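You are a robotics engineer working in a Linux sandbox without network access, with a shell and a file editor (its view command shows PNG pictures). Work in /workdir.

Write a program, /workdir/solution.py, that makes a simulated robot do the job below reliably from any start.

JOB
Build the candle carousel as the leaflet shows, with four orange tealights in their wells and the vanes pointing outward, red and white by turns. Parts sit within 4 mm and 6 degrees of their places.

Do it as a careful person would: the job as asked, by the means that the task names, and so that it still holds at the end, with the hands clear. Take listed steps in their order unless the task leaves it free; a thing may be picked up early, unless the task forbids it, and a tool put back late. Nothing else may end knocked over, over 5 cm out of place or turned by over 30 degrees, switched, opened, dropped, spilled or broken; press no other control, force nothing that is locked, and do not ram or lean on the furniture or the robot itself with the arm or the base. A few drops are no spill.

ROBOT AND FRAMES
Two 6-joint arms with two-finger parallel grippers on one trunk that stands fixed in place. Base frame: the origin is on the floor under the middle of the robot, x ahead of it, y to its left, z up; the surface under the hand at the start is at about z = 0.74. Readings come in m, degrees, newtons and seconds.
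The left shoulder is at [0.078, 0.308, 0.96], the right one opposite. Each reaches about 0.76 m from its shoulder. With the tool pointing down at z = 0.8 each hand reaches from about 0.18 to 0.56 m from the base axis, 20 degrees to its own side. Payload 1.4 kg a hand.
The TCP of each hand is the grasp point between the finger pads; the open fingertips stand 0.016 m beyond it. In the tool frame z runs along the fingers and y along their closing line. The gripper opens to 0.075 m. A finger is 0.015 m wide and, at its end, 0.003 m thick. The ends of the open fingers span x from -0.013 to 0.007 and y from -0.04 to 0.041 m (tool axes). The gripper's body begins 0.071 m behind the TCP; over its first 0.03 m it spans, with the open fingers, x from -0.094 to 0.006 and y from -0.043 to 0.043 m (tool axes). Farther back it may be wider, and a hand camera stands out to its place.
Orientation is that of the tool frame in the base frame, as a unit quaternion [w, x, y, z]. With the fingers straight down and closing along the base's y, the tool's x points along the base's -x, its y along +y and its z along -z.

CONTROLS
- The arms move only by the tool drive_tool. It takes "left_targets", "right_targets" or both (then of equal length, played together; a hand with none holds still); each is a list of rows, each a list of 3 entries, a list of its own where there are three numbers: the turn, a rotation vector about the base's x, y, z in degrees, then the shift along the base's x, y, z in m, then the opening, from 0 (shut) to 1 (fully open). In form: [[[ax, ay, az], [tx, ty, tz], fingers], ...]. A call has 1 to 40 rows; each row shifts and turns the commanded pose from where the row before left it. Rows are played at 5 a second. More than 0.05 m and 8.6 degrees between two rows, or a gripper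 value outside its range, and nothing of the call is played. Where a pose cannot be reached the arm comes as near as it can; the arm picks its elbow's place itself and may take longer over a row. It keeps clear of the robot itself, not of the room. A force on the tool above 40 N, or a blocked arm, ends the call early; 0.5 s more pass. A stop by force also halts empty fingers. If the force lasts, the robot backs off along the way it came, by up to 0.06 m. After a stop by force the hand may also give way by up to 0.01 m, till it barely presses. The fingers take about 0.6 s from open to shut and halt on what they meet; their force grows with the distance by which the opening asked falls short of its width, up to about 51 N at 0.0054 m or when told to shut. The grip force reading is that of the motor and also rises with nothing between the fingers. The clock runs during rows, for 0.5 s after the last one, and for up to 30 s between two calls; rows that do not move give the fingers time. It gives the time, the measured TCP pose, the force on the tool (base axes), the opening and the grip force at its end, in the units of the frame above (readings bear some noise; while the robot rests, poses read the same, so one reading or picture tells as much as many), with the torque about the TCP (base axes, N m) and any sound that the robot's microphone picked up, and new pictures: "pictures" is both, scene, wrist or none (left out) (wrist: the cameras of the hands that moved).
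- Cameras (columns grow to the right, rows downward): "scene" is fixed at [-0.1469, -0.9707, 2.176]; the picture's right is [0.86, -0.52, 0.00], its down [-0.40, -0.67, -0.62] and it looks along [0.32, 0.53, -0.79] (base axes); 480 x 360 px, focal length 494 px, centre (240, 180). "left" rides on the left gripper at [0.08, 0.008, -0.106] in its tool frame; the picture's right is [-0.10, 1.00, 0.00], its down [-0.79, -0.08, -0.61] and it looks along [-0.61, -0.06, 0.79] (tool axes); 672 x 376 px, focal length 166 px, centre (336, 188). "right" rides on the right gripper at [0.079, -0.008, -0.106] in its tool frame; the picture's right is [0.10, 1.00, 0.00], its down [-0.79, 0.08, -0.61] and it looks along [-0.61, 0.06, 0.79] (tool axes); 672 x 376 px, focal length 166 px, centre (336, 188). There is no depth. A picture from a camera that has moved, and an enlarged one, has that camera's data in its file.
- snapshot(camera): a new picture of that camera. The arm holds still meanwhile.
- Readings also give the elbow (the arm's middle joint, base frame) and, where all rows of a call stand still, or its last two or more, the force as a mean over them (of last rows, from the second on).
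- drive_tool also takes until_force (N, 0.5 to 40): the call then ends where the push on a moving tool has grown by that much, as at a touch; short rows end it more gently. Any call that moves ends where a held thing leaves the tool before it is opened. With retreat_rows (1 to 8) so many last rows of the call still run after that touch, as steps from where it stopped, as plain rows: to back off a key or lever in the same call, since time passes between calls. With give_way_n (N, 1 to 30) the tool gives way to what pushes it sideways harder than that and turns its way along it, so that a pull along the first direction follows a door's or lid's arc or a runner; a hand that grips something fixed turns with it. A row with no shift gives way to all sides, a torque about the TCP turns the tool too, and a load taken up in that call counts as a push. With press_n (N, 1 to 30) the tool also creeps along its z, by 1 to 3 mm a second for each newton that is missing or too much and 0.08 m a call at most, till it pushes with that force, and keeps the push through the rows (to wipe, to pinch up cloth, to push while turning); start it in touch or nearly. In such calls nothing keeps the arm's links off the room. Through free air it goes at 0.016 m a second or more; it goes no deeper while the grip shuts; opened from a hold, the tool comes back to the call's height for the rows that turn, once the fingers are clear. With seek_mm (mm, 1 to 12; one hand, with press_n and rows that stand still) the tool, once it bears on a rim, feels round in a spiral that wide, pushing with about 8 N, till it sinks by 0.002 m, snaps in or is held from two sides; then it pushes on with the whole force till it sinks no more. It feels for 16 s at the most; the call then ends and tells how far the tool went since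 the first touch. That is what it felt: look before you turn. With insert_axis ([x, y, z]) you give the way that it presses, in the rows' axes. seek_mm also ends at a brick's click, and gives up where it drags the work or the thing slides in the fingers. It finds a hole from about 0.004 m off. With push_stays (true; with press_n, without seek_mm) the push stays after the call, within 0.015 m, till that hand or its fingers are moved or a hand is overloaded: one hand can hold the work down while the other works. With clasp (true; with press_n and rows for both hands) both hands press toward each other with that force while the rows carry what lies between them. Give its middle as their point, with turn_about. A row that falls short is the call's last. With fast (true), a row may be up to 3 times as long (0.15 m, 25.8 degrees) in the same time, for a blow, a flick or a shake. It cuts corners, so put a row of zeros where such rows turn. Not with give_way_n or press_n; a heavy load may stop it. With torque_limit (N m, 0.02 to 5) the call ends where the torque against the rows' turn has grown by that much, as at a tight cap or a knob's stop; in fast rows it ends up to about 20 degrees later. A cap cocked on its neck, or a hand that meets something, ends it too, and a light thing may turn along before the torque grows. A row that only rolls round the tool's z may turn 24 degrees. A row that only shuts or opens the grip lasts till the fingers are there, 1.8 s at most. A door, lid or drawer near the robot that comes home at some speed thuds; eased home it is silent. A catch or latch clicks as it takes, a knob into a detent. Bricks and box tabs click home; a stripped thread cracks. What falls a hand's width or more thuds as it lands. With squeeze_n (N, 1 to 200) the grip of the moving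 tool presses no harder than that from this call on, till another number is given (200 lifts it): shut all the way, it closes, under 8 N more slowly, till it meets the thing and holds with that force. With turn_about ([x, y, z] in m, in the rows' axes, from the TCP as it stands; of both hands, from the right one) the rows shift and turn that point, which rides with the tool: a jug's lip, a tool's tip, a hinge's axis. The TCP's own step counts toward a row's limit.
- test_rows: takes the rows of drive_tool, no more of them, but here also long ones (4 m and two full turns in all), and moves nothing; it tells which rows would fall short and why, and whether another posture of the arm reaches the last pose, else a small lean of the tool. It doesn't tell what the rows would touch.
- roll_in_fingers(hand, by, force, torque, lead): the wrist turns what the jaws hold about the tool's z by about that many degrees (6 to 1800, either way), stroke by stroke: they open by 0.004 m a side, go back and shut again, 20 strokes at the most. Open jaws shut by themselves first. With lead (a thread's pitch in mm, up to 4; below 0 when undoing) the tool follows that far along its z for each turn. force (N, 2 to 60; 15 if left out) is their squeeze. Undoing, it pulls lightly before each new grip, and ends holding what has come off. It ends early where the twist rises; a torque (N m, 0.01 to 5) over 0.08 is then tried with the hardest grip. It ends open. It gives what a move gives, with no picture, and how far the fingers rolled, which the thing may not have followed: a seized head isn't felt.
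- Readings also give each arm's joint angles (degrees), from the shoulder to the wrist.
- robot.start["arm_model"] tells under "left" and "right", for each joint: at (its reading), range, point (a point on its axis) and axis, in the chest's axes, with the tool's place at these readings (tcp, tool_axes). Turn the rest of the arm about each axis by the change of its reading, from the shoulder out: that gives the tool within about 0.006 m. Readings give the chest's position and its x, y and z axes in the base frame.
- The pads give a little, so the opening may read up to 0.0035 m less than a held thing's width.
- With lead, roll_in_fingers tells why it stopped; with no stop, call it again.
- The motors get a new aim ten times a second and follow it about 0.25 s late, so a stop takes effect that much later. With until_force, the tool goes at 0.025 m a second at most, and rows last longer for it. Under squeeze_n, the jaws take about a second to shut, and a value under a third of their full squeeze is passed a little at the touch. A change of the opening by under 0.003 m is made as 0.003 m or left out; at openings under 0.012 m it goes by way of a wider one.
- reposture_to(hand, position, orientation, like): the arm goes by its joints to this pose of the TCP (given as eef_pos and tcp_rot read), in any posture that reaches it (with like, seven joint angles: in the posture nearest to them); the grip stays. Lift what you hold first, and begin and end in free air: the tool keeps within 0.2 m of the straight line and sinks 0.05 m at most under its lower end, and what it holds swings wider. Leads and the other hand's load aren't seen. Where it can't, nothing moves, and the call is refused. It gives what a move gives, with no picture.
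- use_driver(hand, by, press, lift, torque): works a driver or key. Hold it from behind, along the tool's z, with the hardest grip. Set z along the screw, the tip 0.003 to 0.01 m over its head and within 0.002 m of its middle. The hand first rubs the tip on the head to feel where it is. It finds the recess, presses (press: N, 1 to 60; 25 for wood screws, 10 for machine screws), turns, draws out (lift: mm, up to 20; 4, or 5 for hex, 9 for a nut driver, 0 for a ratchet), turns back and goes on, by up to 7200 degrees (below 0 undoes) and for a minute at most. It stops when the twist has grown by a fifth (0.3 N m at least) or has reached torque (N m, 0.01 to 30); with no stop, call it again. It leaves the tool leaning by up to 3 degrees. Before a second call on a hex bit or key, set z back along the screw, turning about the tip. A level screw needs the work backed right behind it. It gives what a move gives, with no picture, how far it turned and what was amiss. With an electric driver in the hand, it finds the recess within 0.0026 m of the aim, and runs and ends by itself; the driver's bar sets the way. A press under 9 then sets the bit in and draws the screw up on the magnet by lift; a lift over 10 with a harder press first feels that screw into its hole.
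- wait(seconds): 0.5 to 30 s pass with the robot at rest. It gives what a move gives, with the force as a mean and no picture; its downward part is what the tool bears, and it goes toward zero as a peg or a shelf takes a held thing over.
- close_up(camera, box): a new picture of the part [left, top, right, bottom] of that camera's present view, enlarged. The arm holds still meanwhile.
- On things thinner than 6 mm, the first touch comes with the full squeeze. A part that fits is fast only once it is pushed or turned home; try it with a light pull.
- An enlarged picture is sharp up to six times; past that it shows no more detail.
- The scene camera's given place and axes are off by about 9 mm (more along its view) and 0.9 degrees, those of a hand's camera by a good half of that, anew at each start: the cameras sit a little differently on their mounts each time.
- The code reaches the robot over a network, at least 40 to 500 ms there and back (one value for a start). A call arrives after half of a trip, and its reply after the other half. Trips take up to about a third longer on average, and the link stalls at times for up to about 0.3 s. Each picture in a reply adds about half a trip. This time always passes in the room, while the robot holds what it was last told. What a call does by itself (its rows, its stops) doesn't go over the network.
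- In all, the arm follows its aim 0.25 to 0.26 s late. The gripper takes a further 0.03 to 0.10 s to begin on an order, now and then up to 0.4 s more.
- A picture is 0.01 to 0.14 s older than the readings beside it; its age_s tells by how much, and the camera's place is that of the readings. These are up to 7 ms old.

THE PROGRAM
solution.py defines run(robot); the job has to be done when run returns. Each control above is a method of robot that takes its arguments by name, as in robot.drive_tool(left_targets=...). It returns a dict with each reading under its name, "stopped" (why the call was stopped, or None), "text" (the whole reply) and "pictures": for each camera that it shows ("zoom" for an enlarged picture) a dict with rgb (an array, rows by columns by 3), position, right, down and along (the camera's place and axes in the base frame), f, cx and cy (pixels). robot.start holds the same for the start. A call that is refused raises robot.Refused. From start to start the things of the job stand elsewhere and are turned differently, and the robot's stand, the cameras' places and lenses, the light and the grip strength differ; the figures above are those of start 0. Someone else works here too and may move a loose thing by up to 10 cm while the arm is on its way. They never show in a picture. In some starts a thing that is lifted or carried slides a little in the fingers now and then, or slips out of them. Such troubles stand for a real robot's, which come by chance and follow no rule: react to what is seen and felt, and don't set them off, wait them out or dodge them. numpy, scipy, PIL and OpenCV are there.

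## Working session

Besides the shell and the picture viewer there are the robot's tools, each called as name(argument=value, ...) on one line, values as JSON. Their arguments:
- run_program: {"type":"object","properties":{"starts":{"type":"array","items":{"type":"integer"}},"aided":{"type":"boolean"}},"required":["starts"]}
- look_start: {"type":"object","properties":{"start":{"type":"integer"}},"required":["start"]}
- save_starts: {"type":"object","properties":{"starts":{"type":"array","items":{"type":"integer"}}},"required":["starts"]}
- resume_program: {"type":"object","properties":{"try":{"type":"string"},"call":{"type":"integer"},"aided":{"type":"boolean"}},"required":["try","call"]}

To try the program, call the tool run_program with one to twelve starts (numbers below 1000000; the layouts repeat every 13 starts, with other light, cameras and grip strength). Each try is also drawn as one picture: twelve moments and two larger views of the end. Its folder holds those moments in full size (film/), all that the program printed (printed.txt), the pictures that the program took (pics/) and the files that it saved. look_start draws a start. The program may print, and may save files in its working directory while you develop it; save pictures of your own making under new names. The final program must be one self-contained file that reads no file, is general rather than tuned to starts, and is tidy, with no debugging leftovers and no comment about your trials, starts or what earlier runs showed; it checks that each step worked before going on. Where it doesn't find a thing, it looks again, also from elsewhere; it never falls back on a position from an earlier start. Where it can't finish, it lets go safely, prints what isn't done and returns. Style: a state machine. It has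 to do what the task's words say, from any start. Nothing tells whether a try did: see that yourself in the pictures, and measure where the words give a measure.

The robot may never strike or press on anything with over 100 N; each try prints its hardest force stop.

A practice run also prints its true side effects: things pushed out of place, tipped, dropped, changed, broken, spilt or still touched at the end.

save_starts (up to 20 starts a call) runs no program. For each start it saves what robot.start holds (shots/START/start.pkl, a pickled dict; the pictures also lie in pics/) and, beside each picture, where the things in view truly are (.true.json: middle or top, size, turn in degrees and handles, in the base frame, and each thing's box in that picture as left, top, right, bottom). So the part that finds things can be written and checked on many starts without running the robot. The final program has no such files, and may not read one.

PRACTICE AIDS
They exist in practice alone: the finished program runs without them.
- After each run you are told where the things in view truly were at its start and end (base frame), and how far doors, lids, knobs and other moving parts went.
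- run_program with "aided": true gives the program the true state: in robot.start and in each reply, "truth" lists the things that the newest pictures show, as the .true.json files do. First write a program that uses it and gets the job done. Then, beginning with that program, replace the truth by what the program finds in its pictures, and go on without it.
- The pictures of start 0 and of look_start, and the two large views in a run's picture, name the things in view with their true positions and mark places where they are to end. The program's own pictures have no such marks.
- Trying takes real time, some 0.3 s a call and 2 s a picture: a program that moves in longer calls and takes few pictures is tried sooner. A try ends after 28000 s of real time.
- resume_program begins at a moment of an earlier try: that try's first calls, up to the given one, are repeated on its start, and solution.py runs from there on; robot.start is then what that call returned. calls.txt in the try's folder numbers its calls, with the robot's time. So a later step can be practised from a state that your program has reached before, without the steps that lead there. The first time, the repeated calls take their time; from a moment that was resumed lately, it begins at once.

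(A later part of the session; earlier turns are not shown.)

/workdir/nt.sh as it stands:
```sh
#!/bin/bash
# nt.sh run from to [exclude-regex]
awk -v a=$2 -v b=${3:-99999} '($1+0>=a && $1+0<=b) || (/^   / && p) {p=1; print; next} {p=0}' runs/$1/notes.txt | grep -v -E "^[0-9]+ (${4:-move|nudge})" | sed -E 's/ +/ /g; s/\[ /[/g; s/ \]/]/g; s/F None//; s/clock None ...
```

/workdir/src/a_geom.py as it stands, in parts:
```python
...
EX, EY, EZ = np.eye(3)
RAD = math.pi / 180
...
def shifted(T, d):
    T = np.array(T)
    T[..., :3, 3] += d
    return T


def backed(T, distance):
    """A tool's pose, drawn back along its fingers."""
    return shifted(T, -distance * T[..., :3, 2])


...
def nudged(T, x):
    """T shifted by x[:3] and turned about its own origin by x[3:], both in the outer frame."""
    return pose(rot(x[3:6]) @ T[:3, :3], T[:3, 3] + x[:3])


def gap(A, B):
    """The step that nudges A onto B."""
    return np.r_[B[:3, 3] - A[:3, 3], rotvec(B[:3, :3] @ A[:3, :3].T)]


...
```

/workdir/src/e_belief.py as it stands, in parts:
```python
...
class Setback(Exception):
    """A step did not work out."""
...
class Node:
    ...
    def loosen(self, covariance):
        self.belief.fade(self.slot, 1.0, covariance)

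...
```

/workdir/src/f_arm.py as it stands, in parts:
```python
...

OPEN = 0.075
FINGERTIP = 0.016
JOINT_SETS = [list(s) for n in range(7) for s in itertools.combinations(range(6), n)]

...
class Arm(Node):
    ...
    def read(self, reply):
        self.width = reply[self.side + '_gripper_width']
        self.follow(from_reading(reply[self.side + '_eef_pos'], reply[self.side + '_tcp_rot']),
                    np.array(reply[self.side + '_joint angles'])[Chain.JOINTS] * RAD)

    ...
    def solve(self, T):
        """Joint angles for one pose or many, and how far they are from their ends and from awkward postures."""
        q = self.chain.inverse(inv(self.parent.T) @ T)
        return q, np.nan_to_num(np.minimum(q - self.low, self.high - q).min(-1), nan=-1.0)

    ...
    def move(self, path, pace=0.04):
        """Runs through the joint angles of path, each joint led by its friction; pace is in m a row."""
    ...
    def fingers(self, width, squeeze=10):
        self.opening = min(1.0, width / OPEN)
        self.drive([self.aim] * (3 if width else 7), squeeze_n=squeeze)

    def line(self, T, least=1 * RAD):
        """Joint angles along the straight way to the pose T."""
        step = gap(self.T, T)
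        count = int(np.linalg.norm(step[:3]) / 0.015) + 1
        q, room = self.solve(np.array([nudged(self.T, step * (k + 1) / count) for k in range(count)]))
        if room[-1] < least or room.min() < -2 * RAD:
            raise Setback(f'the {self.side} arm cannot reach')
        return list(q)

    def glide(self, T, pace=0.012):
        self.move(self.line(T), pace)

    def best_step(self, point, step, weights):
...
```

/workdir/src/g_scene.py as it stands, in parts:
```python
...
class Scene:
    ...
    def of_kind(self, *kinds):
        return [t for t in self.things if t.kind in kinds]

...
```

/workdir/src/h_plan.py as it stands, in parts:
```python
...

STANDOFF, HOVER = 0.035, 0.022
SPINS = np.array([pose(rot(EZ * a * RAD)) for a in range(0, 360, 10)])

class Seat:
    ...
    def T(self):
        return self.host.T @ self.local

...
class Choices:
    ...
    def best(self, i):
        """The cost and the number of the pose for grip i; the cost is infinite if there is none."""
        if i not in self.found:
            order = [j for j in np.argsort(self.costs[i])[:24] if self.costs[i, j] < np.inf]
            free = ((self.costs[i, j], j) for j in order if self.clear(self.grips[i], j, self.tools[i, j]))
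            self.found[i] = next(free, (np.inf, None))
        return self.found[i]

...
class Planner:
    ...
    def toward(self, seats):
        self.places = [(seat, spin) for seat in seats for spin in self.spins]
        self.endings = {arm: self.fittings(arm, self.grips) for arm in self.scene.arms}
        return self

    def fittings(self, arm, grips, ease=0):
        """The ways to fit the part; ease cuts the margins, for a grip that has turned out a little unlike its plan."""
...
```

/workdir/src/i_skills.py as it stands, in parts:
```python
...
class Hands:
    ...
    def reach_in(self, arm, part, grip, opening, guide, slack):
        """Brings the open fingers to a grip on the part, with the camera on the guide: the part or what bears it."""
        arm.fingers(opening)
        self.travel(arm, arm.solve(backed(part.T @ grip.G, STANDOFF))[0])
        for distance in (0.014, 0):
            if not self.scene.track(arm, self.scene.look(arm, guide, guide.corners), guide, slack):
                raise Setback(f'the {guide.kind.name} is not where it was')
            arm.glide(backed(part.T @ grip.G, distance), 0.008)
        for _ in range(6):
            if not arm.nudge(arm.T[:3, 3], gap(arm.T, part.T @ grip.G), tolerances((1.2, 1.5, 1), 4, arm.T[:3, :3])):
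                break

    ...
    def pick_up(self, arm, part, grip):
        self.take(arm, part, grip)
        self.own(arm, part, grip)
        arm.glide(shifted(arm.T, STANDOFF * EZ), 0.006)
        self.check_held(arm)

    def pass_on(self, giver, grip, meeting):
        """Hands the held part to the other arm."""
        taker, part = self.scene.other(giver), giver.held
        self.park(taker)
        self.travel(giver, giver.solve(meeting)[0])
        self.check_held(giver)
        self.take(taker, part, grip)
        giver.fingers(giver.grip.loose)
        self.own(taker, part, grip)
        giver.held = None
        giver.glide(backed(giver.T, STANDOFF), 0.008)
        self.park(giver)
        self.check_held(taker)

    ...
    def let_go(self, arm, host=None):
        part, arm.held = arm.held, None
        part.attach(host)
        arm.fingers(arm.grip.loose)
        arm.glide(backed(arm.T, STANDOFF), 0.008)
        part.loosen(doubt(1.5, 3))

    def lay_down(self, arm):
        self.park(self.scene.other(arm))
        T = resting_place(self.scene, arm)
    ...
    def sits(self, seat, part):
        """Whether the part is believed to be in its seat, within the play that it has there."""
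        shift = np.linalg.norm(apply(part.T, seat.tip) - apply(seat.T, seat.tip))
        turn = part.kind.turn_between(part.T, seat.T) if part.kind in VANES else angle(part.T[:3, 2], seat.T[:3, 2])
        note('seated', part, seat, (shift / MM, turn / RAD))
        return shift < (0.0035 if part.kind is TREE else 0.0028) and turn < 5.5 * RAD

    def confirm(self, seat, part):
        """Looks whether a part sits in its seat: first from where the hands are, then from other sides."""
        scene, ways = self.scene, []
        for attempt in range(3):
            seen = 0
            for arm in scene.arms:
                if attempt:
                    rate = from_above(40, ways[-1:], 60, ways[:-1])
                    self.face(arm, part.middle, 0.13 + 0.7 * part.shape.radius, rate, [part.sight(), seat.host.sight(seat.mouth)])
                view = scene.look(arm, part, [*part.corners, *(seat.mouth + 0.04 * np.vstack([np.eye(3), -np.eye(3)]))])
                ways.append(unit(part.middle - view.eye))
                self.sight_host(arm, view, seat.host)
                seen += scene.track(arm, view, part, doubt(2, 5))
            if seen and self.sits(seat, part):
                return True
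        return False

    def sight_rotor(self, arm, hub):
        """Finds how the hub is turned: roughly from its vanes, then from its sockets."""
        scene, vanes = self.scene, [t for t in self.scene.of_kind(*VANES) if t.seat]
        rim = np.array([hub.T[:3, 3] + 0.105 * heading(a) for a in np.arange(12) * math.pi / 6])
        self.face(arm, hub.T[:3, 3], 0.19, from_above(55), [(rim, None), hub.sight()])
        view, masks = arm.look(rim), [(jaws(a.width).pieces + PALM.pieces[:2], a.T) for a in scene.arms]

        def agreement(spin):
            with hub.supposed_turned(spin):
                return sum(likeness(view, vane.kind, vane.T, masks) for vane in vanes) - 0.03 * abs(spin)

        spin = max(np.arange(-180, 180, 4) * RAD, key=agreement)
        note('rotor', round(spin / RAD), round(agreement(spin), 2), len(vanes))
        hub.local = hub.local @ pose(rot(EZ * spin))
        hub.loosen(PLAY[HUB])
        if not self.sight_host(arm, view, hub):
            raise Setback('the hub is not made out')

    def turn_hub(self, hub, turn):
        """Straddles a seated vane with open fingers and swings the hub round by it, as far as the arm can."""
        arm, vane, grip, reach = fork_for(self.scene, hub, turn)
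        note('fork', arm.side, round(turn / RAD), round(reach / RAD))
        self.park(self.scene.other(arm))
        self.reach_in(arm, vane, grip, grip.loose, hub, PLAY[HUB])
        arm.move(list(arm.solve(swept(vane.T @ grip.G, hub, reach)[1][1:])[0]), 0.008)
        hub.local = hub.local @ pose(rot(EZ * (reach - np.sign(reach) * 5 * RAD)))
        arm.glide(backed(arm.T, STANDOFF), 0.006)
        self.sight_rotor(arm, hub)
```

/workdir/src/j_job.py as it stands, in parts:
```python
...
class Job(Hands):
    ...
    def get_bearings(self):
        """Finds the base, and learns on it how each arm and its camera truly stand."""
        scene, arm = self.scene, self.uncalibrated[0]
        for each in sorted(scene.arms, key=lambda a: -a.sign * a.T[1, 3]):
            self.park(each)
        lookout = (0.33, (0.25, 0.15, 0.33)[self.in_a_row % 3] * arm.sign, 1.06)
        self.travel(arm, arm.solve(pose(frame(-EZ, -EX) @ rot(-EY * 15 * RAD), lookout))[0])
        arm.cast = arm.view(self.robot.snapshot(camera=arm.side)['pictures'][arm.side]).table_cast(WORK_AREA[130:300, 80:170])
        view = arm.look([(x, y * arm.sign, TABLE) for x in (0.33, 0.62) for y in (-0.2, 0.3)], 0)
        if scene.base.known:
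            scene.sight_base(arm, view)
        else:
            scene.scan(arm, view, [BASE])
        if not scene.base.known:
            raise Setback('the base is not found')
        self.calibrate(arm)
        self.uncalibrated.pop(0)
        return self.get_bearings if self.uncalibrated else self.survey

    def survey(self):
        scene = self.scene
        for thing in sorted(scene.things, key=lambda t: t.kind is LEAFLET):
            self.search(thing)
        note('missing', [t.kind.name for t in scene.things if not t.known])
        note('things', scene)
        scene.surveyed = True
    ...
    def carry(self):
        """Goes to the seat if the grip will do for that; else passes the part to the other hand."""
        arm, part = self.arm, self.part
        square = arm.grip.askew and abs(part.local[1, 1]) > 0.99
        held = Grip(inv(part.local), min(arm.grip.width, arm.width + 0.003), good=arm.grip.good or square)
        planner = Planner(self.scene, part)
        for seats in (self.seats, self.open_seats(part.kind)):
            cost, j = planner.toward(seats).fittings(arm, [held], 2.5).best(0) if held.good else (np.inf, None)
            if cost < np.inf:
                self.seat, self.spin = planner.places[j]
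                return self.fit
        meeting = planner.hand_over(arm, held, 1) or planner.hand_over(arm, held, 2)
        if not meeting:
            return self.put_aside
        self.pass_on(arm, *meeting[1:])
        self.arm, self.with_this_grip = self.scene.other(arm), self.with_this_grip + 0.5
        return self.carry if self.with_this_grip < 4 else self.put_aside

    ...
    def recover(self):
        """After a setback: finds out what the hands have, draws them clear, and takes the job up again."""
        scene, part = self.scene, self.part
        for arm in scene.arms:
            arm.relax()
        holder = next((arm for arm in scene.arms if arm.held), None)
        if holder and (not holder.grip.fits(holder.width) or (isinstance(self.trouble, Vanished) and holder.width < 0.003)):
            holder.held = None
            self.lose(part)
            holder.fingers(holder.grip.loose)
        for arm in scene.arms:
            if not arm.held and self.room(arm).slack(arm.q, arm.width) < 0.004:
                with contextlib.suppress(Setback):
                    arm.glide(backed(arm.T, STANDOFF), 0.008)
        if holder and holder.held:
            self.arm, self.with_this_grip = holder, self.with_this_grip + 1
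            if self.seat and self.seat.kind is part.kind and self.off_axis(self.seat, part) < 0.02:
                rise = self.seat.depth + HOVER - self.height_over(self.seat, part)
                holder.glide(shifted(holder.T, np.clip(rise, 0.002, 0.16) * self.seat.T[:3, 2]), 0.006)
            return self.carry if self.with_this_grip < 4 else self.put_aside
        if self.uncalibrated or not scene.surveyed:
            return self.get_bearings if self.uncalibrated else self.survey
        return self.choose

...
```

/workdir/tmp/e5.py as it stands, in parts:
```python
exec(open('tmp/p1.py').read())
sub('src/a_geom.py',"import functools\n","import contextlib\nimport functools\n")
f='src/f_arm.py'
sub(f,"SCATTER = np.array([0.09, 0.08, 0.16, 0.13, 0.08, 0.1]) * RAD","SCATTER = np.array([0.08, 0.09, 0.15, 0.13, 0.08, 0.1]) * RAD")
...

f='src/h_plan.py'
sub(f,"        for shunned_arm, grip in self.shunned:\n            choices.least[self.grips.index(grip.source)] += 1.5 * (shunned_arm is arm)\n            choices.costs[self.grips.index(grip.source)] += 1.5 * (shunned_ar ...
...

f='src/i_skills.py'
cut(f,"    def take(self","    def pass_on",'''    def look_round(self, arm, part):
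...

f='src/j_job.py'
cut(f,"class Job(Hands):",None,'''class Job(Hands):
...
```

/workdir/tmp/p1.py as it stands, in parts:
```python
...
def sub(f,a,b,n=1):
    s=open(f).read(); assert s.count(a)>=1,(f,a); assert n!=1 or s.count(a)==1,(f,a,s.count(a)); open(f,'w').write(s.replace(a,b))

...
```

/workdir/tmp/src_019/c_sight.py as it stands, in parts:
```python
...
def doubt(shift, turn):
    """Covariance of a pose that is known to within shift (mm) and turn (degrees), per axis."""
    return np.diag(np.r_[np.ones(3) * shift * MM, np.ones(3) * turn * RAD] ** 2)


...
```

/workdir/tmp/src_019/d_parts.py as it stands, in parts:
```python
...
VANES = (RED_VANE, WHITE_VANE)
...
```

```bash
cd /workdir && cat > tmp/e6.py <<'EOF'
exec(open('tmp/p1.py').read())
sub('src/f_arm.py', '''    def line(self, T, least=1 * RAD):
        """Joint angles along the straight way to the pose T."""
        step = gap(self.T, T)
        count = int(np.linalg.norm(step[:3]) / 0.015) + 1
        q, room = self.solve(np.array([nudged(self.T, step * (k + 1) / count) for k in range(count)]))
        if room[-1] < least or room.min() < -2 * RAD:
            raise Setback(f'the {self.side} arm cannot reach')
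        return list(q)

    def glide(self, T, pace=0.012):
        self.move(self.line(T), pace)
''', '''    def glide(self, T, pace=0.008, wholly=True):
        """Goes straight to the pose T; if not wholly, then as far as the arm can."""
        step = gap(self.T, T)
        count = int(np.linalg.norm(step[:3]) / 0.009) + 1
        q, room = self.solve(np.array([nudged(self.T, step * (k + 1) / count) for k in range(count)]))
        reached = np.minimum.accumulate(room) > -1 * RAD
        if not reached[-1 if wholly else 0] or (wholly and room[-1] < 0.5 * RAD):
            raise Setback(f'the {self.side} arm cannot reach')
        self.move(list(q[reached]), pace)

    def withdraw(self):
        """Draws the fingers back along themselves."""
        self.glide(backed(self.T, STANDOFF), wholly=False)
''')
sub('src/f_arm.py', "OPEN = 0.075\nFINGERTIP = 0.016\n", "OPEN, FINGERTIP = 0.075, 0.016\nSTANDOFF, HOVER = 0.035, 0.022\n")
sub('src/h_plan.py', "STANDOFF, HOVER = 0.035, 0.022\n", "")
sub('src/i_skills.py', "arm.glide(backed(part.T @ grip.G, distance), 0.008)", "arm.glide(backed(part.T @ grip.G, distance))")
sub('src/i_skills.py', "arm.glide(shifted(arm.T, STANDOFF * EZ), 0.006)", "arm.glide(shifted(arm.T, STANDOFF * EZ), 0.006, wholly=False)")
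sub('src/i_skills.py', "giver.glide(backed(giver.T, STANDOFF), 0.008)", "giver.withdraw()")
sub('src/i_skills.py', '''        arm.fingers(arm.grip.loose)
        arm.glide(backed(arm.T, STANDOFF), 0.008)
        part.loosen(doubt(1.5, 3))
''', '''        part.loosen(doubt(1.5, 3))
        arm.fingers(arm.grip.loose)
        arm.withdraw()
''')
sub('src/i_skills.py', "        arm.glide(backed(arm.T, STANDOFF), 0.006)\n        self.sight_rotor(arm, hub)", "        arm.withdraw()\n        self.sight_rotor(arm, hub)")
sub('src/i_skills.py', "[t for t in self.scene.of_kind(*VANES) if t.seat]\n        rim", "[t for t in self.scene.of_kind(*VANES) if t.parent is hub]\n        rim")
sub('src/i_skills.py', '''            if seen and self.sits(seat, part):
                return True
        return False
''', '''            if seen and self.sits(seat, part):
                return True
            if not seen and part.kind in VANES:
                self.sight_rotor(self.scene.arms[attempt % 2], seat.host)
        return False
''')
sub('src/j_job.py', '''            cost, j = planner.toward(seats).fittings(arm, [held], 2.5).best(0) if held.good else (np.inf, None)
            if cost < np.inf:
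''', '''            cost, j = planner.toward(seats).fittings(arm, [held], 2.5).best(0)
            if held.good and cost < np.inf:
''')
sub('src/j_job.py', "                    arm.glide(backed(arm.T, STANDOFF), 0.008)\n", "                    arm.withdraw()\n")
sub('src/j_job.py', "np.clip(rise, 0.002, 0.16) * self.seat.T[:3, 2]), 0.006)", "np.clip(rise, 0.002, 0.16) * self.seat.T[:3, 2]), 0.006, wholly=False)")
sub('src/j_job.py', '''            return self.get_bearings if self.uncalibrated else self.survey
        return self.choose

    def finish''', '''            return self.get_bearings if self.uncalibrated else self.survey
        if part and part.parent and not part.seat:
            return self.check
        if any(seat.part for seat in self.steps[4]) and self.in_a_row % 3:
            self.sight_rotor(scene.arms[self.in_a_row % 2], self.hub)
        return self.choose

    def finish''')
EOF
./py tmp/e6.py && grep -n "\.line(\|glide(" src/*.py && cat src/d_grips.py src/d_parts.py && ./py build.py resume 021_start2 712 fit
```

```text
src/b_shapes.py:43:            self.line(a, b, EZ, EZ, a + b - 2 * np.array(centre), 'dark')
src/b_shapes.py:72:                    self.line(a, b, other, sides[i], other + sides[i], tone)
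src/d_parts.py:39:        s.line(y * EY, 100 * lean + y * EY, cross(lean, EY), cross(lean, EY), y * EY, 'any')
src/f_arm.py:212:    def glide(self, T, pace=0.008, wholly=True):
src/f_arm.py:224:        self.glide(backed(self.T, STANDOFF), wholly=False)
src/i_skills.py:117:            arm.glide(backed(part.T @ grip.G, distance))
src/i_skills.py:169:        arm.glide(shifted(arm.T, STANDOFF * EZ), 0.006, wholly=False)
src/i_skills.py:293:        arm.glide(T, 0.005)
src/j_job.py:251:                holder.glide(shifted(holder.T, np.clip(rise, 0.002, 0.16) * self.seat.T[:3, 2]), 0.006, wholly=False)


# ---------------------------------------------------------------- ways to hold the parts

class Grip:
    """The tool's pose in the frame of a part that it holds, across a width. good tells if it will do for fitting.
    A grip that is askew takes the part by its edges; the pads may then turn it square."""

    def __init__(self, G, width, cost=0.0, good=True, askew=False, source=None):
        self.G, self.width, self.cost, self.good, self.askew, self.source = G, width, cost, good, askew, source or self

    def turned(self, spin):
        return Grip(pose(rot(EZ * spin)) @ self.G, self.width, self.cost, self.good, self.askew, self.source)

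    def fits(self, width):
        """Whether fingers that have shut to this width can have the part between them."""
        return (0.008 if self.askew else self.width) - 0.004 < width < self.width + 0.005

    @property
    def wide(self):
        """The opening with which the fingers come."""
        return min(OPEN, self.width + 0.014)

    @property
    def loose(self):
        """The opening with which they go."""
        return min(OPEN, self.width + 0.009)


def grips_at(shape, point, closing, way, width, bite, pitches, cost=0.0, good=True, askew=False):
    """Grips on a point that lies bite (mm) deep between the pads, pitched about the closing line from way."""
    found = []
    for sense, pitch in itertools.product((1, -1), pitches):
        R = frame(way, sense * cross(closing, way)) @ rot(-EY * pitch * RAD)
        G = pose(R, np.array(point) * MM - R @ (-0.0005, 0, FINGERTIP - bite * MM))
        if min(clearance(jaws_shape(round(width + 1.5)), G, shape, np.eye(4), 0.01), clearance(PALM, G, shape, np.eye(4), 0.01) - 0.006) > 0:
            found.append(Grip(G, width * MM, cost + (wrap(pitch - 25, 360) / 60) ** 2 * good, good and -10 <= pitch <= 65, askew))
    return found


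def round_grips(kind, *bands):
    """Grips across a round part; a band gives height, width, bite and cost."""
    pitches = sorted({*range(-20, 66, 10), *range(-165, 181, 15)} - {-15, 15, 45})
    grips = [g for h, width, bite, cost in bands for g in grips_at(kind.shape, (0, 0, h), EY, -EZ, width, bite, pitches, cost)]
    return [g for g in grips if g.G[1, 1] > 0]


def vane_grips():
    shape, blade = RED_VANE.shape, rot(BLADE_PITCH * EX)
    grips = []
    for x, z, bite, cost in ((11, 7, 4, 0), (16, 7, 4, 0.1), (3, 7, 4, 0.2), (13, 9, 3, 0.4)):
        grips += grips_at(shape, (x, 0, z), EY, -EZ, 8, bite, range(-165, 181, 15), cost)
    for way in (EY, -EY):
        grips += grips_at(shape, (15, 0, 6.25), EZ, way, 12.5, 3.5, range(-45, 46, 15), 0.5, False)
        grips += grips_at(shape, (0, 0, -6), EX, way, 8, 3, range(-60, 61, 20), 1.0, False)
        grips += grips_at(shape, blade @ (64, -8 * way[1], 0) + BLADE_AXIS * EZ, blade[:, 2], blade @ way, 2.2, 7,
                          range(-40, 41, 20), 0.4, False)
    for roll in np.array([-65, -50, -35, -20, 20, 35, 50, 65]) * RAD:
        R, width = rot(roll * EX), 8 * math.cos(roll) + 12.5 * abs(math.sin(roll))
        grips += grips_at(shape, (14, 0, 6.25), R[:, 1], -R[:, 2], width, 6, range(-40, 41, 20), 1.5 + abs(roll), False, True)
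    return grips + grips_at(shape, (72, 0, BLADE_AXIS), blade[:, 2], -EX, 2.2, 7, range(-40, 41, 20), 0.3, False)


@functools.lru_cache(maxsize=None)
def grips_of(kind):
    if kind in VANES:
        return vane_grips() if kind is RED_VANE else grips_of(RED_VANE)
    return round_grips(kind, *{
        TEALIGHT: [(11.5, 38, 3, 0), (13, 38, 2.5, 0.4)],
        SPINDLE: [(55, 6, 9, 0), (75, 6, 9, 0), (95, 6, 9, 0.2), (120, 6, 9, 0.6)],
        TREE: [(51, 30, 3, 0.1), (35, 40, 3, 0.1), (18, 50, 6, 0), (66.5, 20, 3, 0.6)],
        HUB: [(-12, 59.8, 7, 0), (-7, 59.8, 5, 0.2)],
        FINIAL: [(13, 16, 6, 0.2), (18, 16, 5, 0), (22, 16, 4, 0.3)]}[kind])


# ---------------------------------------------------------------- the things of the job

TABLE = 0.74
WELLS = [np.array([a, b, 0]) * 50.26 for a in (1, -1) for b in (1, -1)]
SOCKETS = [k * math.pi / 3 for k in range(6)]
SOCKET_RADIUS = 21.6
BLADE_AXIS, BLADE_PITCH = 6.25, 30 * RAD


def square(half, z):
    return [(-half, -half, z), (half, -half, z), (half, half, z), (-half, half, z)]


def base_shape():
    s = Shape(3)
    s.box((-82, -82, -26), (82, 82, 0), keep=lambda a, b: max(a[2], b[2]) == 0)
    for centre, outer, inner, tone in [(np.zeros(3), 31.97, 28.19, 'red')] + [(w, 24.67, 21.56, 'yellow') for w in WELLS]:
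        s.circle(centre, outer, tone=tone)
        s.circle(centre, inner, out=-1, tone=tone)
    return s.done()


def board_shape(*racks):
    s = Shape(4)
    s.box((-130, -110, -9), (130, 110, 0), keep=lambda a, b: min(a[2], b[2]) == 0)
    for x0, x1, y0, y1, height in racks:
        s.box((x0, y0, 0), (x1, y1, height))
    return s.done()


def leaflet_shape():
    s = Shape(5)
    lean = np.array([math.sin(31 * RAD), 0, math.cos(31 * RAD)])
    ends = [[(0, y, 0), (200, y, 0), 300 * lean + y * EY] for y in (-240, 240)]
    s.prism(*ends, keep=lambda a, b: a[0] == b[0] == 0)
    for y in (-210, 210):
        s.line(y * EY, 100 * lean + y * EY, cross(lean, EY), cross(lean, EY), y * EY, 'any')
    return s.done()


def tealight_shape():
    s = Shape(vague=0.45)
    s.turned([(19, 0), (19, 14.7)], rims=False)
    s.cones.clear()
    s.circle(14.8 * EZ, 18.6, tone='warm')
    return s.done()


def spindle_shape(x=(1.5, 3, 3, 147, 1)):
    s = Shape()
    s.turned([(x[0], 0), (x[1], x[2]), (x[1], x[3]), (x[4], 150)], 'yellow', rims=False)
    s.circle(150 * EZ, x[4], (1, 0.5), (0, 1), tone='any')
    s.circle(np.zeros(3), x[0], (0, -1), (1, -0.5), tone='any')
    return s.done()


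def tree_shape():
    s = Shape()
    s.turned([(12, 0), (12, 12), (25, 12), (25, 22), (20, 28), (20, 38), (15, 44), (15, 54), (10, 60), (10, 70), (5, 76)])
    return s.done()


def hub_shape():
    s = Shape()
    s.turned([(29.9, -30), (29.9, -1), (28.9, 0)])
    for a in SOCKETS:
        s.socket(SOCKET_RADIUS * heading(a), heading(a))
    return s.done()


def finial_shape(x=(8, 25, 1, 41)):
    s = Shape()
    s.turned([(1.5, -10), (3, -8.5), (3, 0), (x[0], 0), (x[0], x[1]), (x[2], x[3])], 'yellow', rims=False)
    s.circle(np.zeros(3), x[0], (0, -1), (1, 0), tone='yellow')
    return s.done()


def vane_shape():
    s = Shape()
    s.box((-4, -4, 0), (28.7, 4, 12.5))
    s.prism(square(4, -12), square(4, 0))
    s.prism(square(2.5, -13.5), square(4, -12))
    rim = [(26, 9.1), (72, 22), (80, 18), (84, 8)]
    rim = [(x, -y) for x, y in rim] + rim[::-1]
    s.prism(*[[rot(BLADE_PITCH * EX) @ (x, y, z) + BLADE_AXIS * EZ for x, y in rim] for z in (-1.07, 1.07)])
    return s.done()


def turns(yaws, rolls=(0,), pitches=(0,)):
    return [rot(y * RAD * EZ) @ rot(p * RAD * EY) @ rot(r * RAD * EX) for y in yaws for p in pitches for r in rolls]


class Kind:
    """What a sort of thing looks like and how it may lie. patch is the part of it that has its colour."""

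    def __init__(self, name, shape, colour, blob, lies, pixel=2.0, patch=None, folds=0, mark=0.75):
        self.name, self.shape, self.colour, self.pixel, self.folds = name, shape, colour, pixel * MM, folds
        self.patch = patch or shape.pieces
        points = np.vstack(self.patch)
        self.heart = (points.min(0) + points.max(0)) / 2
        self.span = np.linalg.norm(points - self.heart, axis=1).max()
        self.blob, self.mark = blob * MM, mark
        self.squeeze = 12 if colour == 'wax' else 25
        self.lies = [(R, -((shape.corners - self.heart) @ R[2]).min()) for R in lies]

    def turn_between(self, A, B):
        """By how much two poses differ in their turn, leaving out what looks the same (folds: 0 is round)."""
        return np.linalg.norm(gap(self.nearest(A, B), B)[3:])

    def nearest(self, T, other):
        """Of the poses that look the same as T, the one that is turned most like the other."""
        M = T[:3, :3].T @ other[:3, :3]
        spin = math.atan2(M[1, 0] - M[0, 1], M[0, 0] + M[1, 1])
        return T @ pose(rot(EZ * (spin - (wrap(spin, 2 * math.pi / self.folds) if self.folds else 0))))


def disc(r, z):
    return [np.array([r * heading(a) + z * EZ for a in np.arange(20) * math.pi / 10]) * MM]


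def leaning(*leans):
    return turns([0]) + turns(range(0, 360, 15), pitches=leans)


BOARD_TOP = [np.array(square(1, 0)) * (0.13, 0.11, 1)]
LEAFLET_FOOT = [np.array([(x, y, 1.66 * x) for x in (0, 0.015) for y in (-0.21, 0.21)])]
VANE_LIES = turns(range(0, 360, 12), range(0, 360, 30), (-14, 0, 14))

BASE = Kind('base', base_shape(), 'wood', 55, turns(range(0, 90, 5)), 5, folds=4, mark=0.65)
VANE_BOARD = Kind('vane board', board_shape((-93, 103, -24, -4, 15), (-93, 103, 88, 108, 15)), 'black', 80,
                  turns(range(-40, 41, 5)), 6, BOARD_TOP, 1, 0.57)
SPINDLE_BOARD = Kind('spindle board', board_shape((80.5, 109, -20.5, 101, 22)), 'black', 80,
                     turns(range(-40, 41, 5)), 6, BOARD_TOP, 1, 0.6)
LEAFLET = Kind('leaflet', leaflet_shape(), 'white', 40, turns(range(-21, 22, 3)), 5, LEAFLET_FOOT, 1, 0.45)
TEALIGHT = Kind('tealight', tealight_shape(), 'wax', 11, leaning(15, 30), 1.2, disc(18.4, 15))
SPINDLE = Kind('spindle', spindle_shape(), 'brass', 4, turns([0]) + turns(range(0, 180, 4), pitches=(78, 90, 102)),
               1.8, mark=0.64)
TREE = Kind('tree', tree_shape(), 'green', 14, leaning(18, 40, 65, 88, 106), mark=0.68)
HUB = Kind('hub', hub_shape(), 'wood', 18, leaning(15, 30, 90), folds=6)
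FINIAL = Kind('finial', finial_shape(), 'brass', 6, leaning(75, 90, 105), 1.2)
RED_VANE = Kind('red vane', vane_shape(), 'red', 10, VANE_LIES, folds=1)
WHITE_VANE = Kind('white vane', RED_VANE.shape, 'white', 10, VANE_LIES, folds=1)

BOARDS = (VANE_BOARD, SPINDLE_BOARD)
FLAT = (BASE, LEAFLET) + BOARDS
VANES = (RED_VANE, WHITE_VANE)
PLAY = {SPINDLE: doubt(0.5, 2), HUB: doubt((2.5, 2.5, 0.7), (2.5, 2.5, 5))}
RACKED = {SPINDLE: pose(None, (0.0947, 0.076, 0.002)), FINIAL: pose(None, (0.0947, 0.006, 0.022))}
resume 2506 lines
```

resume_program(try="021_start2", call=712, aided=true)

```text
start 2: the program ran to its end; ended at 1687 s after 274 calls; force stops 0; side effects: none; picture: runs/022_start2/film.png
truly, at the start (base frame, m): carousel base middle [0.464, 0.003, 0.753], turned 104.0 degrees; spindle middle [0.554, 0.387, 0.826], turned -89.0 degrees; wooden tree middle [0.38, 0.208, 0.787], turned -10.0 degrees; vane hub middle [0.606, 0.223, 0.761], turned -103.0 degrees; finial middle [0.554, 0.317, 0.786], turned -89.0 degrees; orange tealight middle [0.341, 0.359, 0.756], turned 18.0 degrees; orange tealight middle [0.335, 0.285, 0.756], turned -49.0 degrees; orange tealight middle [0.478, 0.383, 0.756], turned 145.0 degrees; orange tealight middle [0.426, 0.322, 0.756], turned -86.0 degrees; red vane middle [0.34, -0.179, 0.755], turned 135.0 degrees; white vane middle [0.446, -0.18, 0.765], turned -89.0 degrees; red vane middle [0.454, -0.328, 0.753], turned -114.0 degrees; white vane middle [0.356, -0.27, 0.76], turned -14.0 degrees; red vane middle [0.602, -0.169, 0.747], turned -98.0 degrees; white vane middle [0.528, -0.291, 0.765], turned -89.0 degrees; vane board middle [0.443, -0.238, 0.752], turned -89.0 degrees
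truly, at the end (base frame, m): carousel base middle [0.464, 0.003, 0.753], turned 104.0 degrees; spindle middle [0.464, 0.003, 0.821], turned -141.0 degrees; wooden tree middle [0.464, 0.003, 0.804], turned -36.0 degrees; vane hub middle [0.465, 0.003, 0.894], turned 167.0 degrees; finial middle [0.467, 0.003, 0.924], turned -122.0 degrees; orange tealight middle [0.5, 0.063, 0.767], turned -24.0 degrees; orange tealight middle [0.404, 0.041, 0.767], turned -88.0 degrees; orange tealight middle [0.523, -0.034, 0.767], turned 98.0 degrees; orange tealight middle [0.426, -0.057, 0.767], turned -131.0 degrees; red vane middle [0.406, 0.017, 0.913], turned 167.0 degrees; white vane middle [0.448, 0.062, 0.912], turned 107.0 degrees; red vane middle [0.507, 0.048, 0.909], turned 47.0 degrees; white vane middle [0.526, -0.011, 0.907], turned -13.0 degrees; red vane middle [0.484, -0.056, 0.908], turned -73.0 degrees; white vane middle [0.424, -0.042, 0.911], turned -133.0 degrees; vane board middle [0.443, -0.238, 0.752], turned -89.0 degrees
The carousel is built.
```

```bash
cd /workdir && cp -r src tmp/src_022 && W=170 ./nt.sh 022_start2 712 1000 "nudge|measure|track|find|move|steer|things|inspect" | cut -c1-170 | head -80; cat exp/devtail.py | head -150
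```

```text
712 state FIT white vane clock 1169.2 real 68 cpu 1
727 enter right tip [-0.1 0.18 3.45] tilt [-1.15 0.5 0.01] sd [0.2 0.16 0.2 0.19 0.2 0.28] q [35.92 52.55 35.25 82.16 90.17 -8.22]  true[426. -34. 933.] d[6.35 -9.48 -0.2
730 pushed right tip [-0.21 -1.66 -13.63] tilt [-2.24 2.03 -0.06] sd [0.35 0.3 0.46 0.2 0.21 0.28] q [35.76 54.51 35.51 81.82 90.16 -8.26] F [-11.1, -6.7, -1.4] true[425.
733 pushed right tip [-0.54 -1.71 -12.91] tilt [-1.99 2.57 -0.13] sd [0.26 0.26 0.29 0.3 0.33 0.49] q [35.83 54.46 35.55 81.62 90.21 -8.09]  true[426. -34. 918.] d[7.02 -
735 state CHECK white vane clock 1199.9 real 107 cpu 3
737 seated white vane [1.91 2.65] [-0.87 -1.14 1.69 1.7 -2.02 0.16] true[419. -39. 909.] d[9.69 -7.75 -0.95] yaw -135.0 tilt 4
737 state CHOOSE white vane  real 111 cpu 4
737 plan red vane 2 5.9 0 right
737 state LOCATE red vane  real 114 cpu 7
 red vane [455.35 -337.67 752.94] z[0.46 -0.45 0.76] yaw -115 true[454. -328. 753.] d[1.35 -9.67 -0.06] yaw -114.0 tilt 40
742 state PICK red vane  real 127 cpu 10
749 grasp right red vane err(tool) [-0.34 -0.43 -0.49 0.18 -0.06 0.53] q [-5.48 56.32 71.4 65.12 70.04 -75.5] G [14.5 -3.42 15.65] [0. 0.34 -0.94]
750 width 7.1 11.8
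752 state CARRY red vane  real 145 cpu 11
762 grasp left red vane err(tool) [0.35 0.68 0.61 0.62 2.08 0.45] q [44.59 24.42 139.6 -79.96 89.87 73.12] G [80.29 3.07 8.02] [-0.94 -0.3 -0.17]
763 width 1.7 2.2
767 state CARRY red vane  real 184 cpu 12
776 grasp right red vane err(tool) [-0.01 0.41 -0.93 0.42 0.49 -0.15] q [37.36 6.54 116. 3.41 59.31 -46.15] G [9.57 0. 17.14] [0.5 0. -0.87]
777 width 7.1 8.0
781 state CARRY red vane  real 218 cpu 12
781 state FIT red vane  real 218 cpu 12
804 enter right tip [0.31 0.34 3.13] tilt [-1.16 1.41 -0.08] sd [0.14 0.14 0.14 0.14 0.15 0.15] q [36.59 44.6 54.27 52.11 88.33 -7.77]  true[506. 49. 927.] d[8.7 -9.01 -0
807 pushed right tip [-0.11 0.53 -13.81] tilt [-2.25 2.56 -0.16] sd [0.29 0.27 0.48 0.15 0.16 0.16] q [36.71 46.55 54.3 51.71 88.53 -7.8] F [-5.3, -4.8, -0.3] true[506. 4
810 pushed right tip [-0.13 -0.8 -12.79] tilt [-1.12 2.04 -0.12] sd [0.15 0.15 0.16 0.2 0.22 0.23] q [36.71 46.45 54.3 51.81 88.49 -7.78]  true[506. 49. 910.] d[8.33 -8.5
812 state CHECK red vane clock 1353.7 real 267 cpu 15
814 seated red vane [0.57 2.82] [0.26 0.26 0.47 -2.05 1.9 -0.39] true[506. 48. 909.] d[8.81 -7.36 -0.84] yaw 45.0 tilt 5
814 state CHOOSE red vane  real 268 cpu 15
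814 plan red vane 2 4.73 0 right
814 state LOCATE red vane  real 269 cpu 16
 red vane [604.84 -180.29 747.38] z[0.53 -0.24 0.81] yaw -98 true[602. -169. 747.] d[2.84 -11.29 0.38] yaw -98.0 tilt 36
819 state PICK red vane  real 283 cpu 19
827 grasp right red vane err(tool) [-0.84 -0.43 -0.05 0.02 -0.11 0.91] q [11.27 58.45 72.19 23.61 66.91 -67.04] G [17.89 -7.07 12.18] [-0.34 0.72 -0.6]
828 width 13.9 14.7
830 state CARRY red vane  real 300 cpu 19
841 grasp left red vane err(tool) [-0.33 -0.31 0.27 -0.03 -0.35 -0.04] q [26.63 -15.26 136.32 6.42 86.62 17.25] G [67.55 -14.1 -1.89] [-0.34 0.81 0.47]
842 width 1.7 2.2
846 state CARRY red vane  real 341 cpu 21
856 grasp right red vane err(tool) [-0.27 0.41 0.16 0.37 -0.13 0.08] q [32.85 37.04 111.63 -62.28 65.52 66.49] G [19.84 0. 15.13] [-0.71 0. -0.71]
857 width 10.8 8.0
861 state CARRY red vane  real 373 cpu 22
861 state FIT red vane  real 373 cpu 22
896 enter right tip [0.39 -0.11 4.94] tilt [-0.4 0.08 -0.01] sd [0.13 0.17 0.13 0.13 0.12 0.14] q [23.33 49.08 46.61 77.98 51.45 -80.41]  true[481. -52. 932.] d[6.1 -10.1
900 pushed right tip [-0.4 -0.34 -14.15] tilt [-0.98 1.1 -0.07] sd [0.38 0.31 0.51 0.14 0.16 0.16] q [23.37 51.34 46.73 77.86 51.44 -82.06] F [-4.9, -1.3, 1.3] true[481. 
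903 pushed right tip [-0.21 -1.06 -12.87] tilt [-1.91 -0.56 0.02] sd [0.22 0.28 0.16 0.27 0.27 0.44] q [23.39 51.22 46.75 77.83 51.37 -82.]  true[481. -52. 914.] d[6.37 -
905 state CHECK red vane clock 1516.4 real 438 cpu 24
907 seated red vane [1.24 2.59] [0.26 -1.29 0.99 2.35 0.82 -0.74] true[482. -54. 911.] d[6.77 -10.58 -1.99] yaw -73.0 tilt 2
907 state CHOOSE red vane  real 440 cpu 24
907 plan finial 0 0.05 0 left
907 state LOCATE finial  real 440 cpu 24
 finial [567.36 308.37 788.11] z[0.02 -0.03 1.] yaw -0 true[554. 317. 786.] d[13.36 -8.63 2.11] yaw -89.0 tilt 0
912 state PICK finial  real 450 cpu 25
920 grasp left finial err(tool) [-0.48 0.31 -0.01 0.25 -0.29 -0.08] q [-0.93 45.03 88.77 18.37 90.05 -1.61] G [-5.93 0. 27.28] [0.5 0. -0.87]
921 width 15.1 16.0
923 state CARRY finial  real 464 cpu 25
923 state FIT finial  real 464 cpu 25
947 enter left tip [0.34 -0.15 4.57] tilt [1.32 2.13 -0.02] sd [0.14 0.15 0.17 0.26 0.27 1.21] q [35.96 40.12 60.87 53.71 90.08 2.71]  true[466. 4. 937.] d[7.47 -7.92 -0.
954 pushed left tip [1.26 -0.68 -9.47] tilt [2.16 3.1 -0.03] sd [0.32 0.29 0.47 0.26 0.28 1.21] q [36.02 42.06 60.45 53.47 90.21 2.72] F [-8.1, 6.1, 0.8] true[467. 3. 924
957 pushed left tip [-0.88 0.21 -8.8] tilt [0.27 0.75 0.] sd [0.75 0.61 0.68 0.59 0.72 3.23] q [36.01 41.82 60.71 53.27 90.07 2.64]  true[467. 3. 924.] d[7.51 -8.13 -1.18
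959 state CHECK finial clock 1602.8 real 524 cpu 30
961 seated finial [1.22 0.52] [0.2 -0.09 1.2 0.52 0.07 -0.02] true[467. 3. 924.] d[7.62 -6.74 -0.12] yaw -122.0 tilt 3
961 state CHOOSE finial  real 526 cpu 31
961 state REVIEW finial  real 526 cpu 31
964 seated tealight [0.77 0.19] [-0.54 0.11 0.54 -0.17 0.07 0.] true[500. 63. 767.] d[8. -8.34 0.65] yaw -24.0 tilt 0
964 seated tealight [0.79 0.15] [-0.54 0.41 0.41 -0.15 0. 0.] true[523. -34. 767.] d[6.77 -9.18 0.54] yaw 98.0 tilt 0
964 seated tealight [0.75 0.45] [0.48 0.54 0.2 -0.24 0.38 -0.] true[404. 41. 767.] d[6.92 -7.69 0.33] yaw -88.0 tilt 0
964 seated tealight [1.42 0.15] [-1.35 0.35 0.26 -0.12 0.09 -0.] true[426. -57. 767.] d[4.83 -8.03 0.42] yaw -131.0 tilt 0
964 seated tree [0.39 1.78] [0.27 0.02 -0.29 -0.86 -1.55 -0.] true[464. 3. 804.] d[6.73 -8.09 -0.32] yaw -36.0 tilt 0
964 seated hub [3.76 0.35] [2.31 2.15 -2.22 -0.54 0.69 -21.52] true[465. 3. 894.] d[10.8 -7.93 -2.3] yaw 167.0 tilt 3
964 seated red vane [0.8 2.38] [0.11 -0.89 0.69 2.21 0.66 -0.59] true[484. -56. 908.] d[9.2 -9.38 -1.35] yaw -73.0 tilt 5
964 seated white vane [0.67 2.76] [0.97 -0. 0.33 1.54 2.27 0.27] true[526. -11. 907.] d[11.15 -8.83 -1.49] yaw -13.0 tilt 5
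964 seated red vane [0.57 2.71] [0.26 0.39 0.52 -2.13 1.68 -0.01] true[507. 48. 909.] d[11.8 -8.17 -1.73] yaw 47.0 tilt 5
964 seated white vane [2.46 3.62] [-0.64 2.54 1.67 -3.59 -0.17 -0.44] true[448. 62. 912.] d[10.45 -5.33 -2.14] yaw 107.0 tilt 2
964 seated red vane [4.21 4.7] [-2.48 0.14 3.92 -2.04 -4.2 -0.55] true[406. 17. 913.] d[7.74 -7.12 -0.99] yaw 167.0 tilt 0
964 seated white vane [2.49 2.41] [-2.17 -0.84 1.75 1.21 -2.06 -0.33] true[424. -42. 911.] d[6.95 -8.51 -0.98] yaw -133.0 tilt 3
964 seated finial [1.28 0.41] [0.22 0.04 1.25 0.4 0.11 -0.01] true[467. 3. 924.] d[9.56 -8.49 -0.28] yaw -122.0 tilt 3
967 seated hub [6.41 1.02] [1.5 5.64 -2.22 -0.1 1.28 -21.21] true[465. 3. 894.] d[9.85 -4.29 -2.27] yaw 167.0 tilt 3
967 seated red vane [4.96 3.26] [-2.26 -1.73 4.37 -0.3 -3.08 -1.03] true[406. 17. 913.] d[7.07 -6.51 1.14] yaw 167.0 tilt 0
970 seated hub [3.57 0.79] [1.26 2.29 -2.6 -0.6 1.12 -21.12] true[465. 3. 894.] d[9.67 -7.81 -2.65] yaw 167.0 tilt 3
970 seated red vane [2.61 2.7] [-1.69 -0.93 2.2 0.06 -2.55 -0.88] true[406. 17. 913.] d[8.03 -8.24 -1.04] yaw 167.0 tilt 0
973 seated hub [3.73 0.73] [2.46 2.09 -2.21 -0.49 1.07 -21.36] true[465. 3. 894.] d[10.88 -7.96 -2.27] yaw 167.0 tilt 3


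# ================================================================ development harness
import pickle as _pk, time as _tm, os as _os, traceback as _tb, json as _js
np.set_printoptions(precision=2, suppress=True, linewidth=220)
class Dev:
    robot = None; out = None; before = None; hook = None; t0 = _tm.time(); job = None
class Logged:
    def __init__(s, r, n=0):
        s.r = r; s.Refused = r.Refused; s.n = n; s.truth = {}
        s.f = open('log.pkl', 'wb'); s.start = s.dump('start', {}, r.start)
    def dump(s, name, k, rep):
        rep = dict(rep); pics = rep.get('pictures', {})
        rep['pictures'] = {c: {**p, 'rgb': cv2.imencode('.jpg', p['rgb'][..., ::-1], [1, 97, cv2.IMWRITE_JPEG_SAMPLING_FACTOR, cv2.IMWRITE_JPEG_SAMPLING_FACTOR_444])[1]} for c, p in pics.items()}
        _pk.dump((s.n, name, k, rep, ''), s.f); s.f.flush()
        rep = dict(rep); rep['pictures'] = {c: {**p, 'rgb': cv2.imdecode(p['rgb'], 1)[..., ::-1].copy()} for c, p in rep['pictures'].items()}
        s.last = rep
        if rep.get('truth'): s.truth = rep['truth']
        return rep
    def __getattr__(s, name):
        def call(**k):
            s.n += 1
            return s.dump(name, k, getattr(s.r, name)(**k))
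        return call
_U = np.repeat([MM, RAD], 3)
def _name(n):
    return n.kind.name if isinstance(n, Thing) else n.side if isinstance(n, Arm) else str(n)
def _truth(t):
    tr = Dev.robot.truth
    tr = tr.get('things', []) if isinstance(tr, dict) else tr
    key = t.kind.name.split()[-1] if t.kind in (TEALIGHT, TREE, HUB, BASE) else t.kind.name
    c = [x for x in tr if x['name'].endswith(key)]
    if not c: return ''
    x = min(c, key=lambda x: np.linalg.norm(np.array(x['centre']) - t.middle))
    return f" true{(np.array(x['centre']) * 1e3)} d{(t.middle - x['centre']) * 1e3} yaw {x.get('yaw')} tilt {x.get('tilt')}"
def _ids():
    g = globals(); ids = {}
    for k, v in g.items():
        if isinstance(v, Kind):
            ids[id(v)] = ('kind', k); ids.setdefault(id(v.shape), ('shape', k))
    return ids
class _Dump(_pk.Pickler):
    def persistent_id(s, o):
        if o is Dev.robot: return ('robot', 0)
        if isinstance(o, View): return ('none', 0)
        if isinstance(o, type) and globals().get(o.__name__) is o and o.__module__ == Job.__module__: return ('kind', o.__name__)
        return s.ids.get(id(o))
class _Load(_pk.Unpickler):
    def persistent_load(s, p):
        return Dev.robot if p[0] == 'robot' else None if p[0] == 'none' else globals()[p[1]] if p[0] == 'kind' else globals()[p[1]].shape
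def checkpoint(job, state):
    with open(f'cp_{Dev.robot.n}.pkl', 'wb') as f:
        d = _Dump(f); d.ids = _ids(); d.dump((job, state.__name__, RANDOM.bit_generator.state, Dev.first))
def restore(path):
    job, state, rs, first = _Load(open(path, 'rb')).load()
    RANDOM.bit_generator.state = rs; Dev.first = first
    return job, state
def note(tag, *a):
    if Dev.hook: Dev.hook(tag, *a)
    if tag == 'before nudge': Dev.motors = a[0].motors; return
    if tag == 'before': Dev.before = a[0].T; return
    if tag == 'measure':
        side, node, good, fit = a
        a = (side, _name(node), 'ok' if good else 'NO', f'sup {fit.support:.2f} shown {fit.shown:.2f} sur {getattr(fit, "surprise", -1):.1f} r {fit.range:.2f}', gap(Dev.before, fit.T) / _U)
    elif tag == 'state':
        if not Dev.hook: checkpoint(*a)
        a = (a[1].__name__.upper(), _name(a[0].part), f'clock {Dev.robot.last.get("clock")} real {_tm.time() - Dev.t0:.0f} cpu {_tm.process_time():.0f}')
    elif tag == 'things':
        ts = a[1:] or [t for t in a[0].things if t.known]
        a = ['\n   ' + f'{t.kind.name} {t.middle * 1e3} z{t.T[:3, 2]} yaw {math.atan2(t.T[1, 0], t.T[0, 0]) / RAD:.0f}' + _truth(t) for t in ts]
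    elif tag == 'grasp':
        arm, part, grip = a
        a = (arm.side, part.kind.name, 'err(tool)', np.kron(np.eye(2), arm.T[:3, :3].T) @ gap(arm.T, part.T @ grip.G) / _U, 'q', arm.q / RAD, 'G', grip.G[:3, 3] / MM, grip.G[:3, 2])
    elif tag in ('enter', 'pushed'):
        arm, part, seat = a
        H = carry(apply(part.T, seat.tip) - part.T[:3, 3]) @ part.against(seat.host)
        a = (arm.side, 'tip', (apply(part.T, seat.tip) - seat.mouth) / MM, 'tilt', swing(seat.T[:3, 2], part.T[:3, 2]) / RAD, 'sd', np.sqrt(np.diag(H @ arm.belief.P @ H.T)) / _U, 'q', arm.q / RAD, 'F', Dev.robot.last.get(arm.side + '_wrist_force'), _truth(part))
    elif tag == 'seated':
        part, seat, e = a
        a = (part.kind.name, np.array(e), gap(seat.T, part.kind.nearest(part.T, seat.T)) / _U, _truth(part))
    elif tag == 'setback':
        print('SETBACK', Dev.robot.n, a[0])
    print(Dev.robot.n, tag, *a, file=Dev.out, flush=True)
RESUME = None
def run(robot):
    Dev.out = open('notes.txt', 'w')
    Dev.robot = Logged(robot, RESUME[1] if RESUME else 0)
    try:
        if RESUME:
            job, state = restore(f'/workdir/runs/{RESUME[0]}/cp_{RESUME[1]}.pkl')
            Dev.robot.start = Dev.first
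            state = RESUME[2] or state
        else:
            Dev.first = {**Dev.robot.start, 'pictures': {k: {**p, 'rgb': p['rgb'][..., :0]} for k, p in Dev.robot.start['pictures'].items()}}
            job, state = Job(Dev.robot), 'get_bearings'
        job.run(getattr(job, state))
    except Exception:
        print(_tb.format_exc()[-900:])
_restore = restore
def restore(path):
    job, state = _restore(path)
    for old, new in zip(sum(job.steps, []), sum(seats_of(job.scene), [])):
        part = old.part; old.__dict__.update(new.__dict__); old.part = part
    if not isinstance(job.shunned, dict):
        job.hub = job.scene.of_kind(HUB)[0]; job.uncalibrated = []; job.shunned = {t: [] for t in job.scene.things}; job.last_seen = {}
        job.in_a_row = job.with_this_grip = job.turns = job.reviews = 0; job.trouble = None
    return job, state
```

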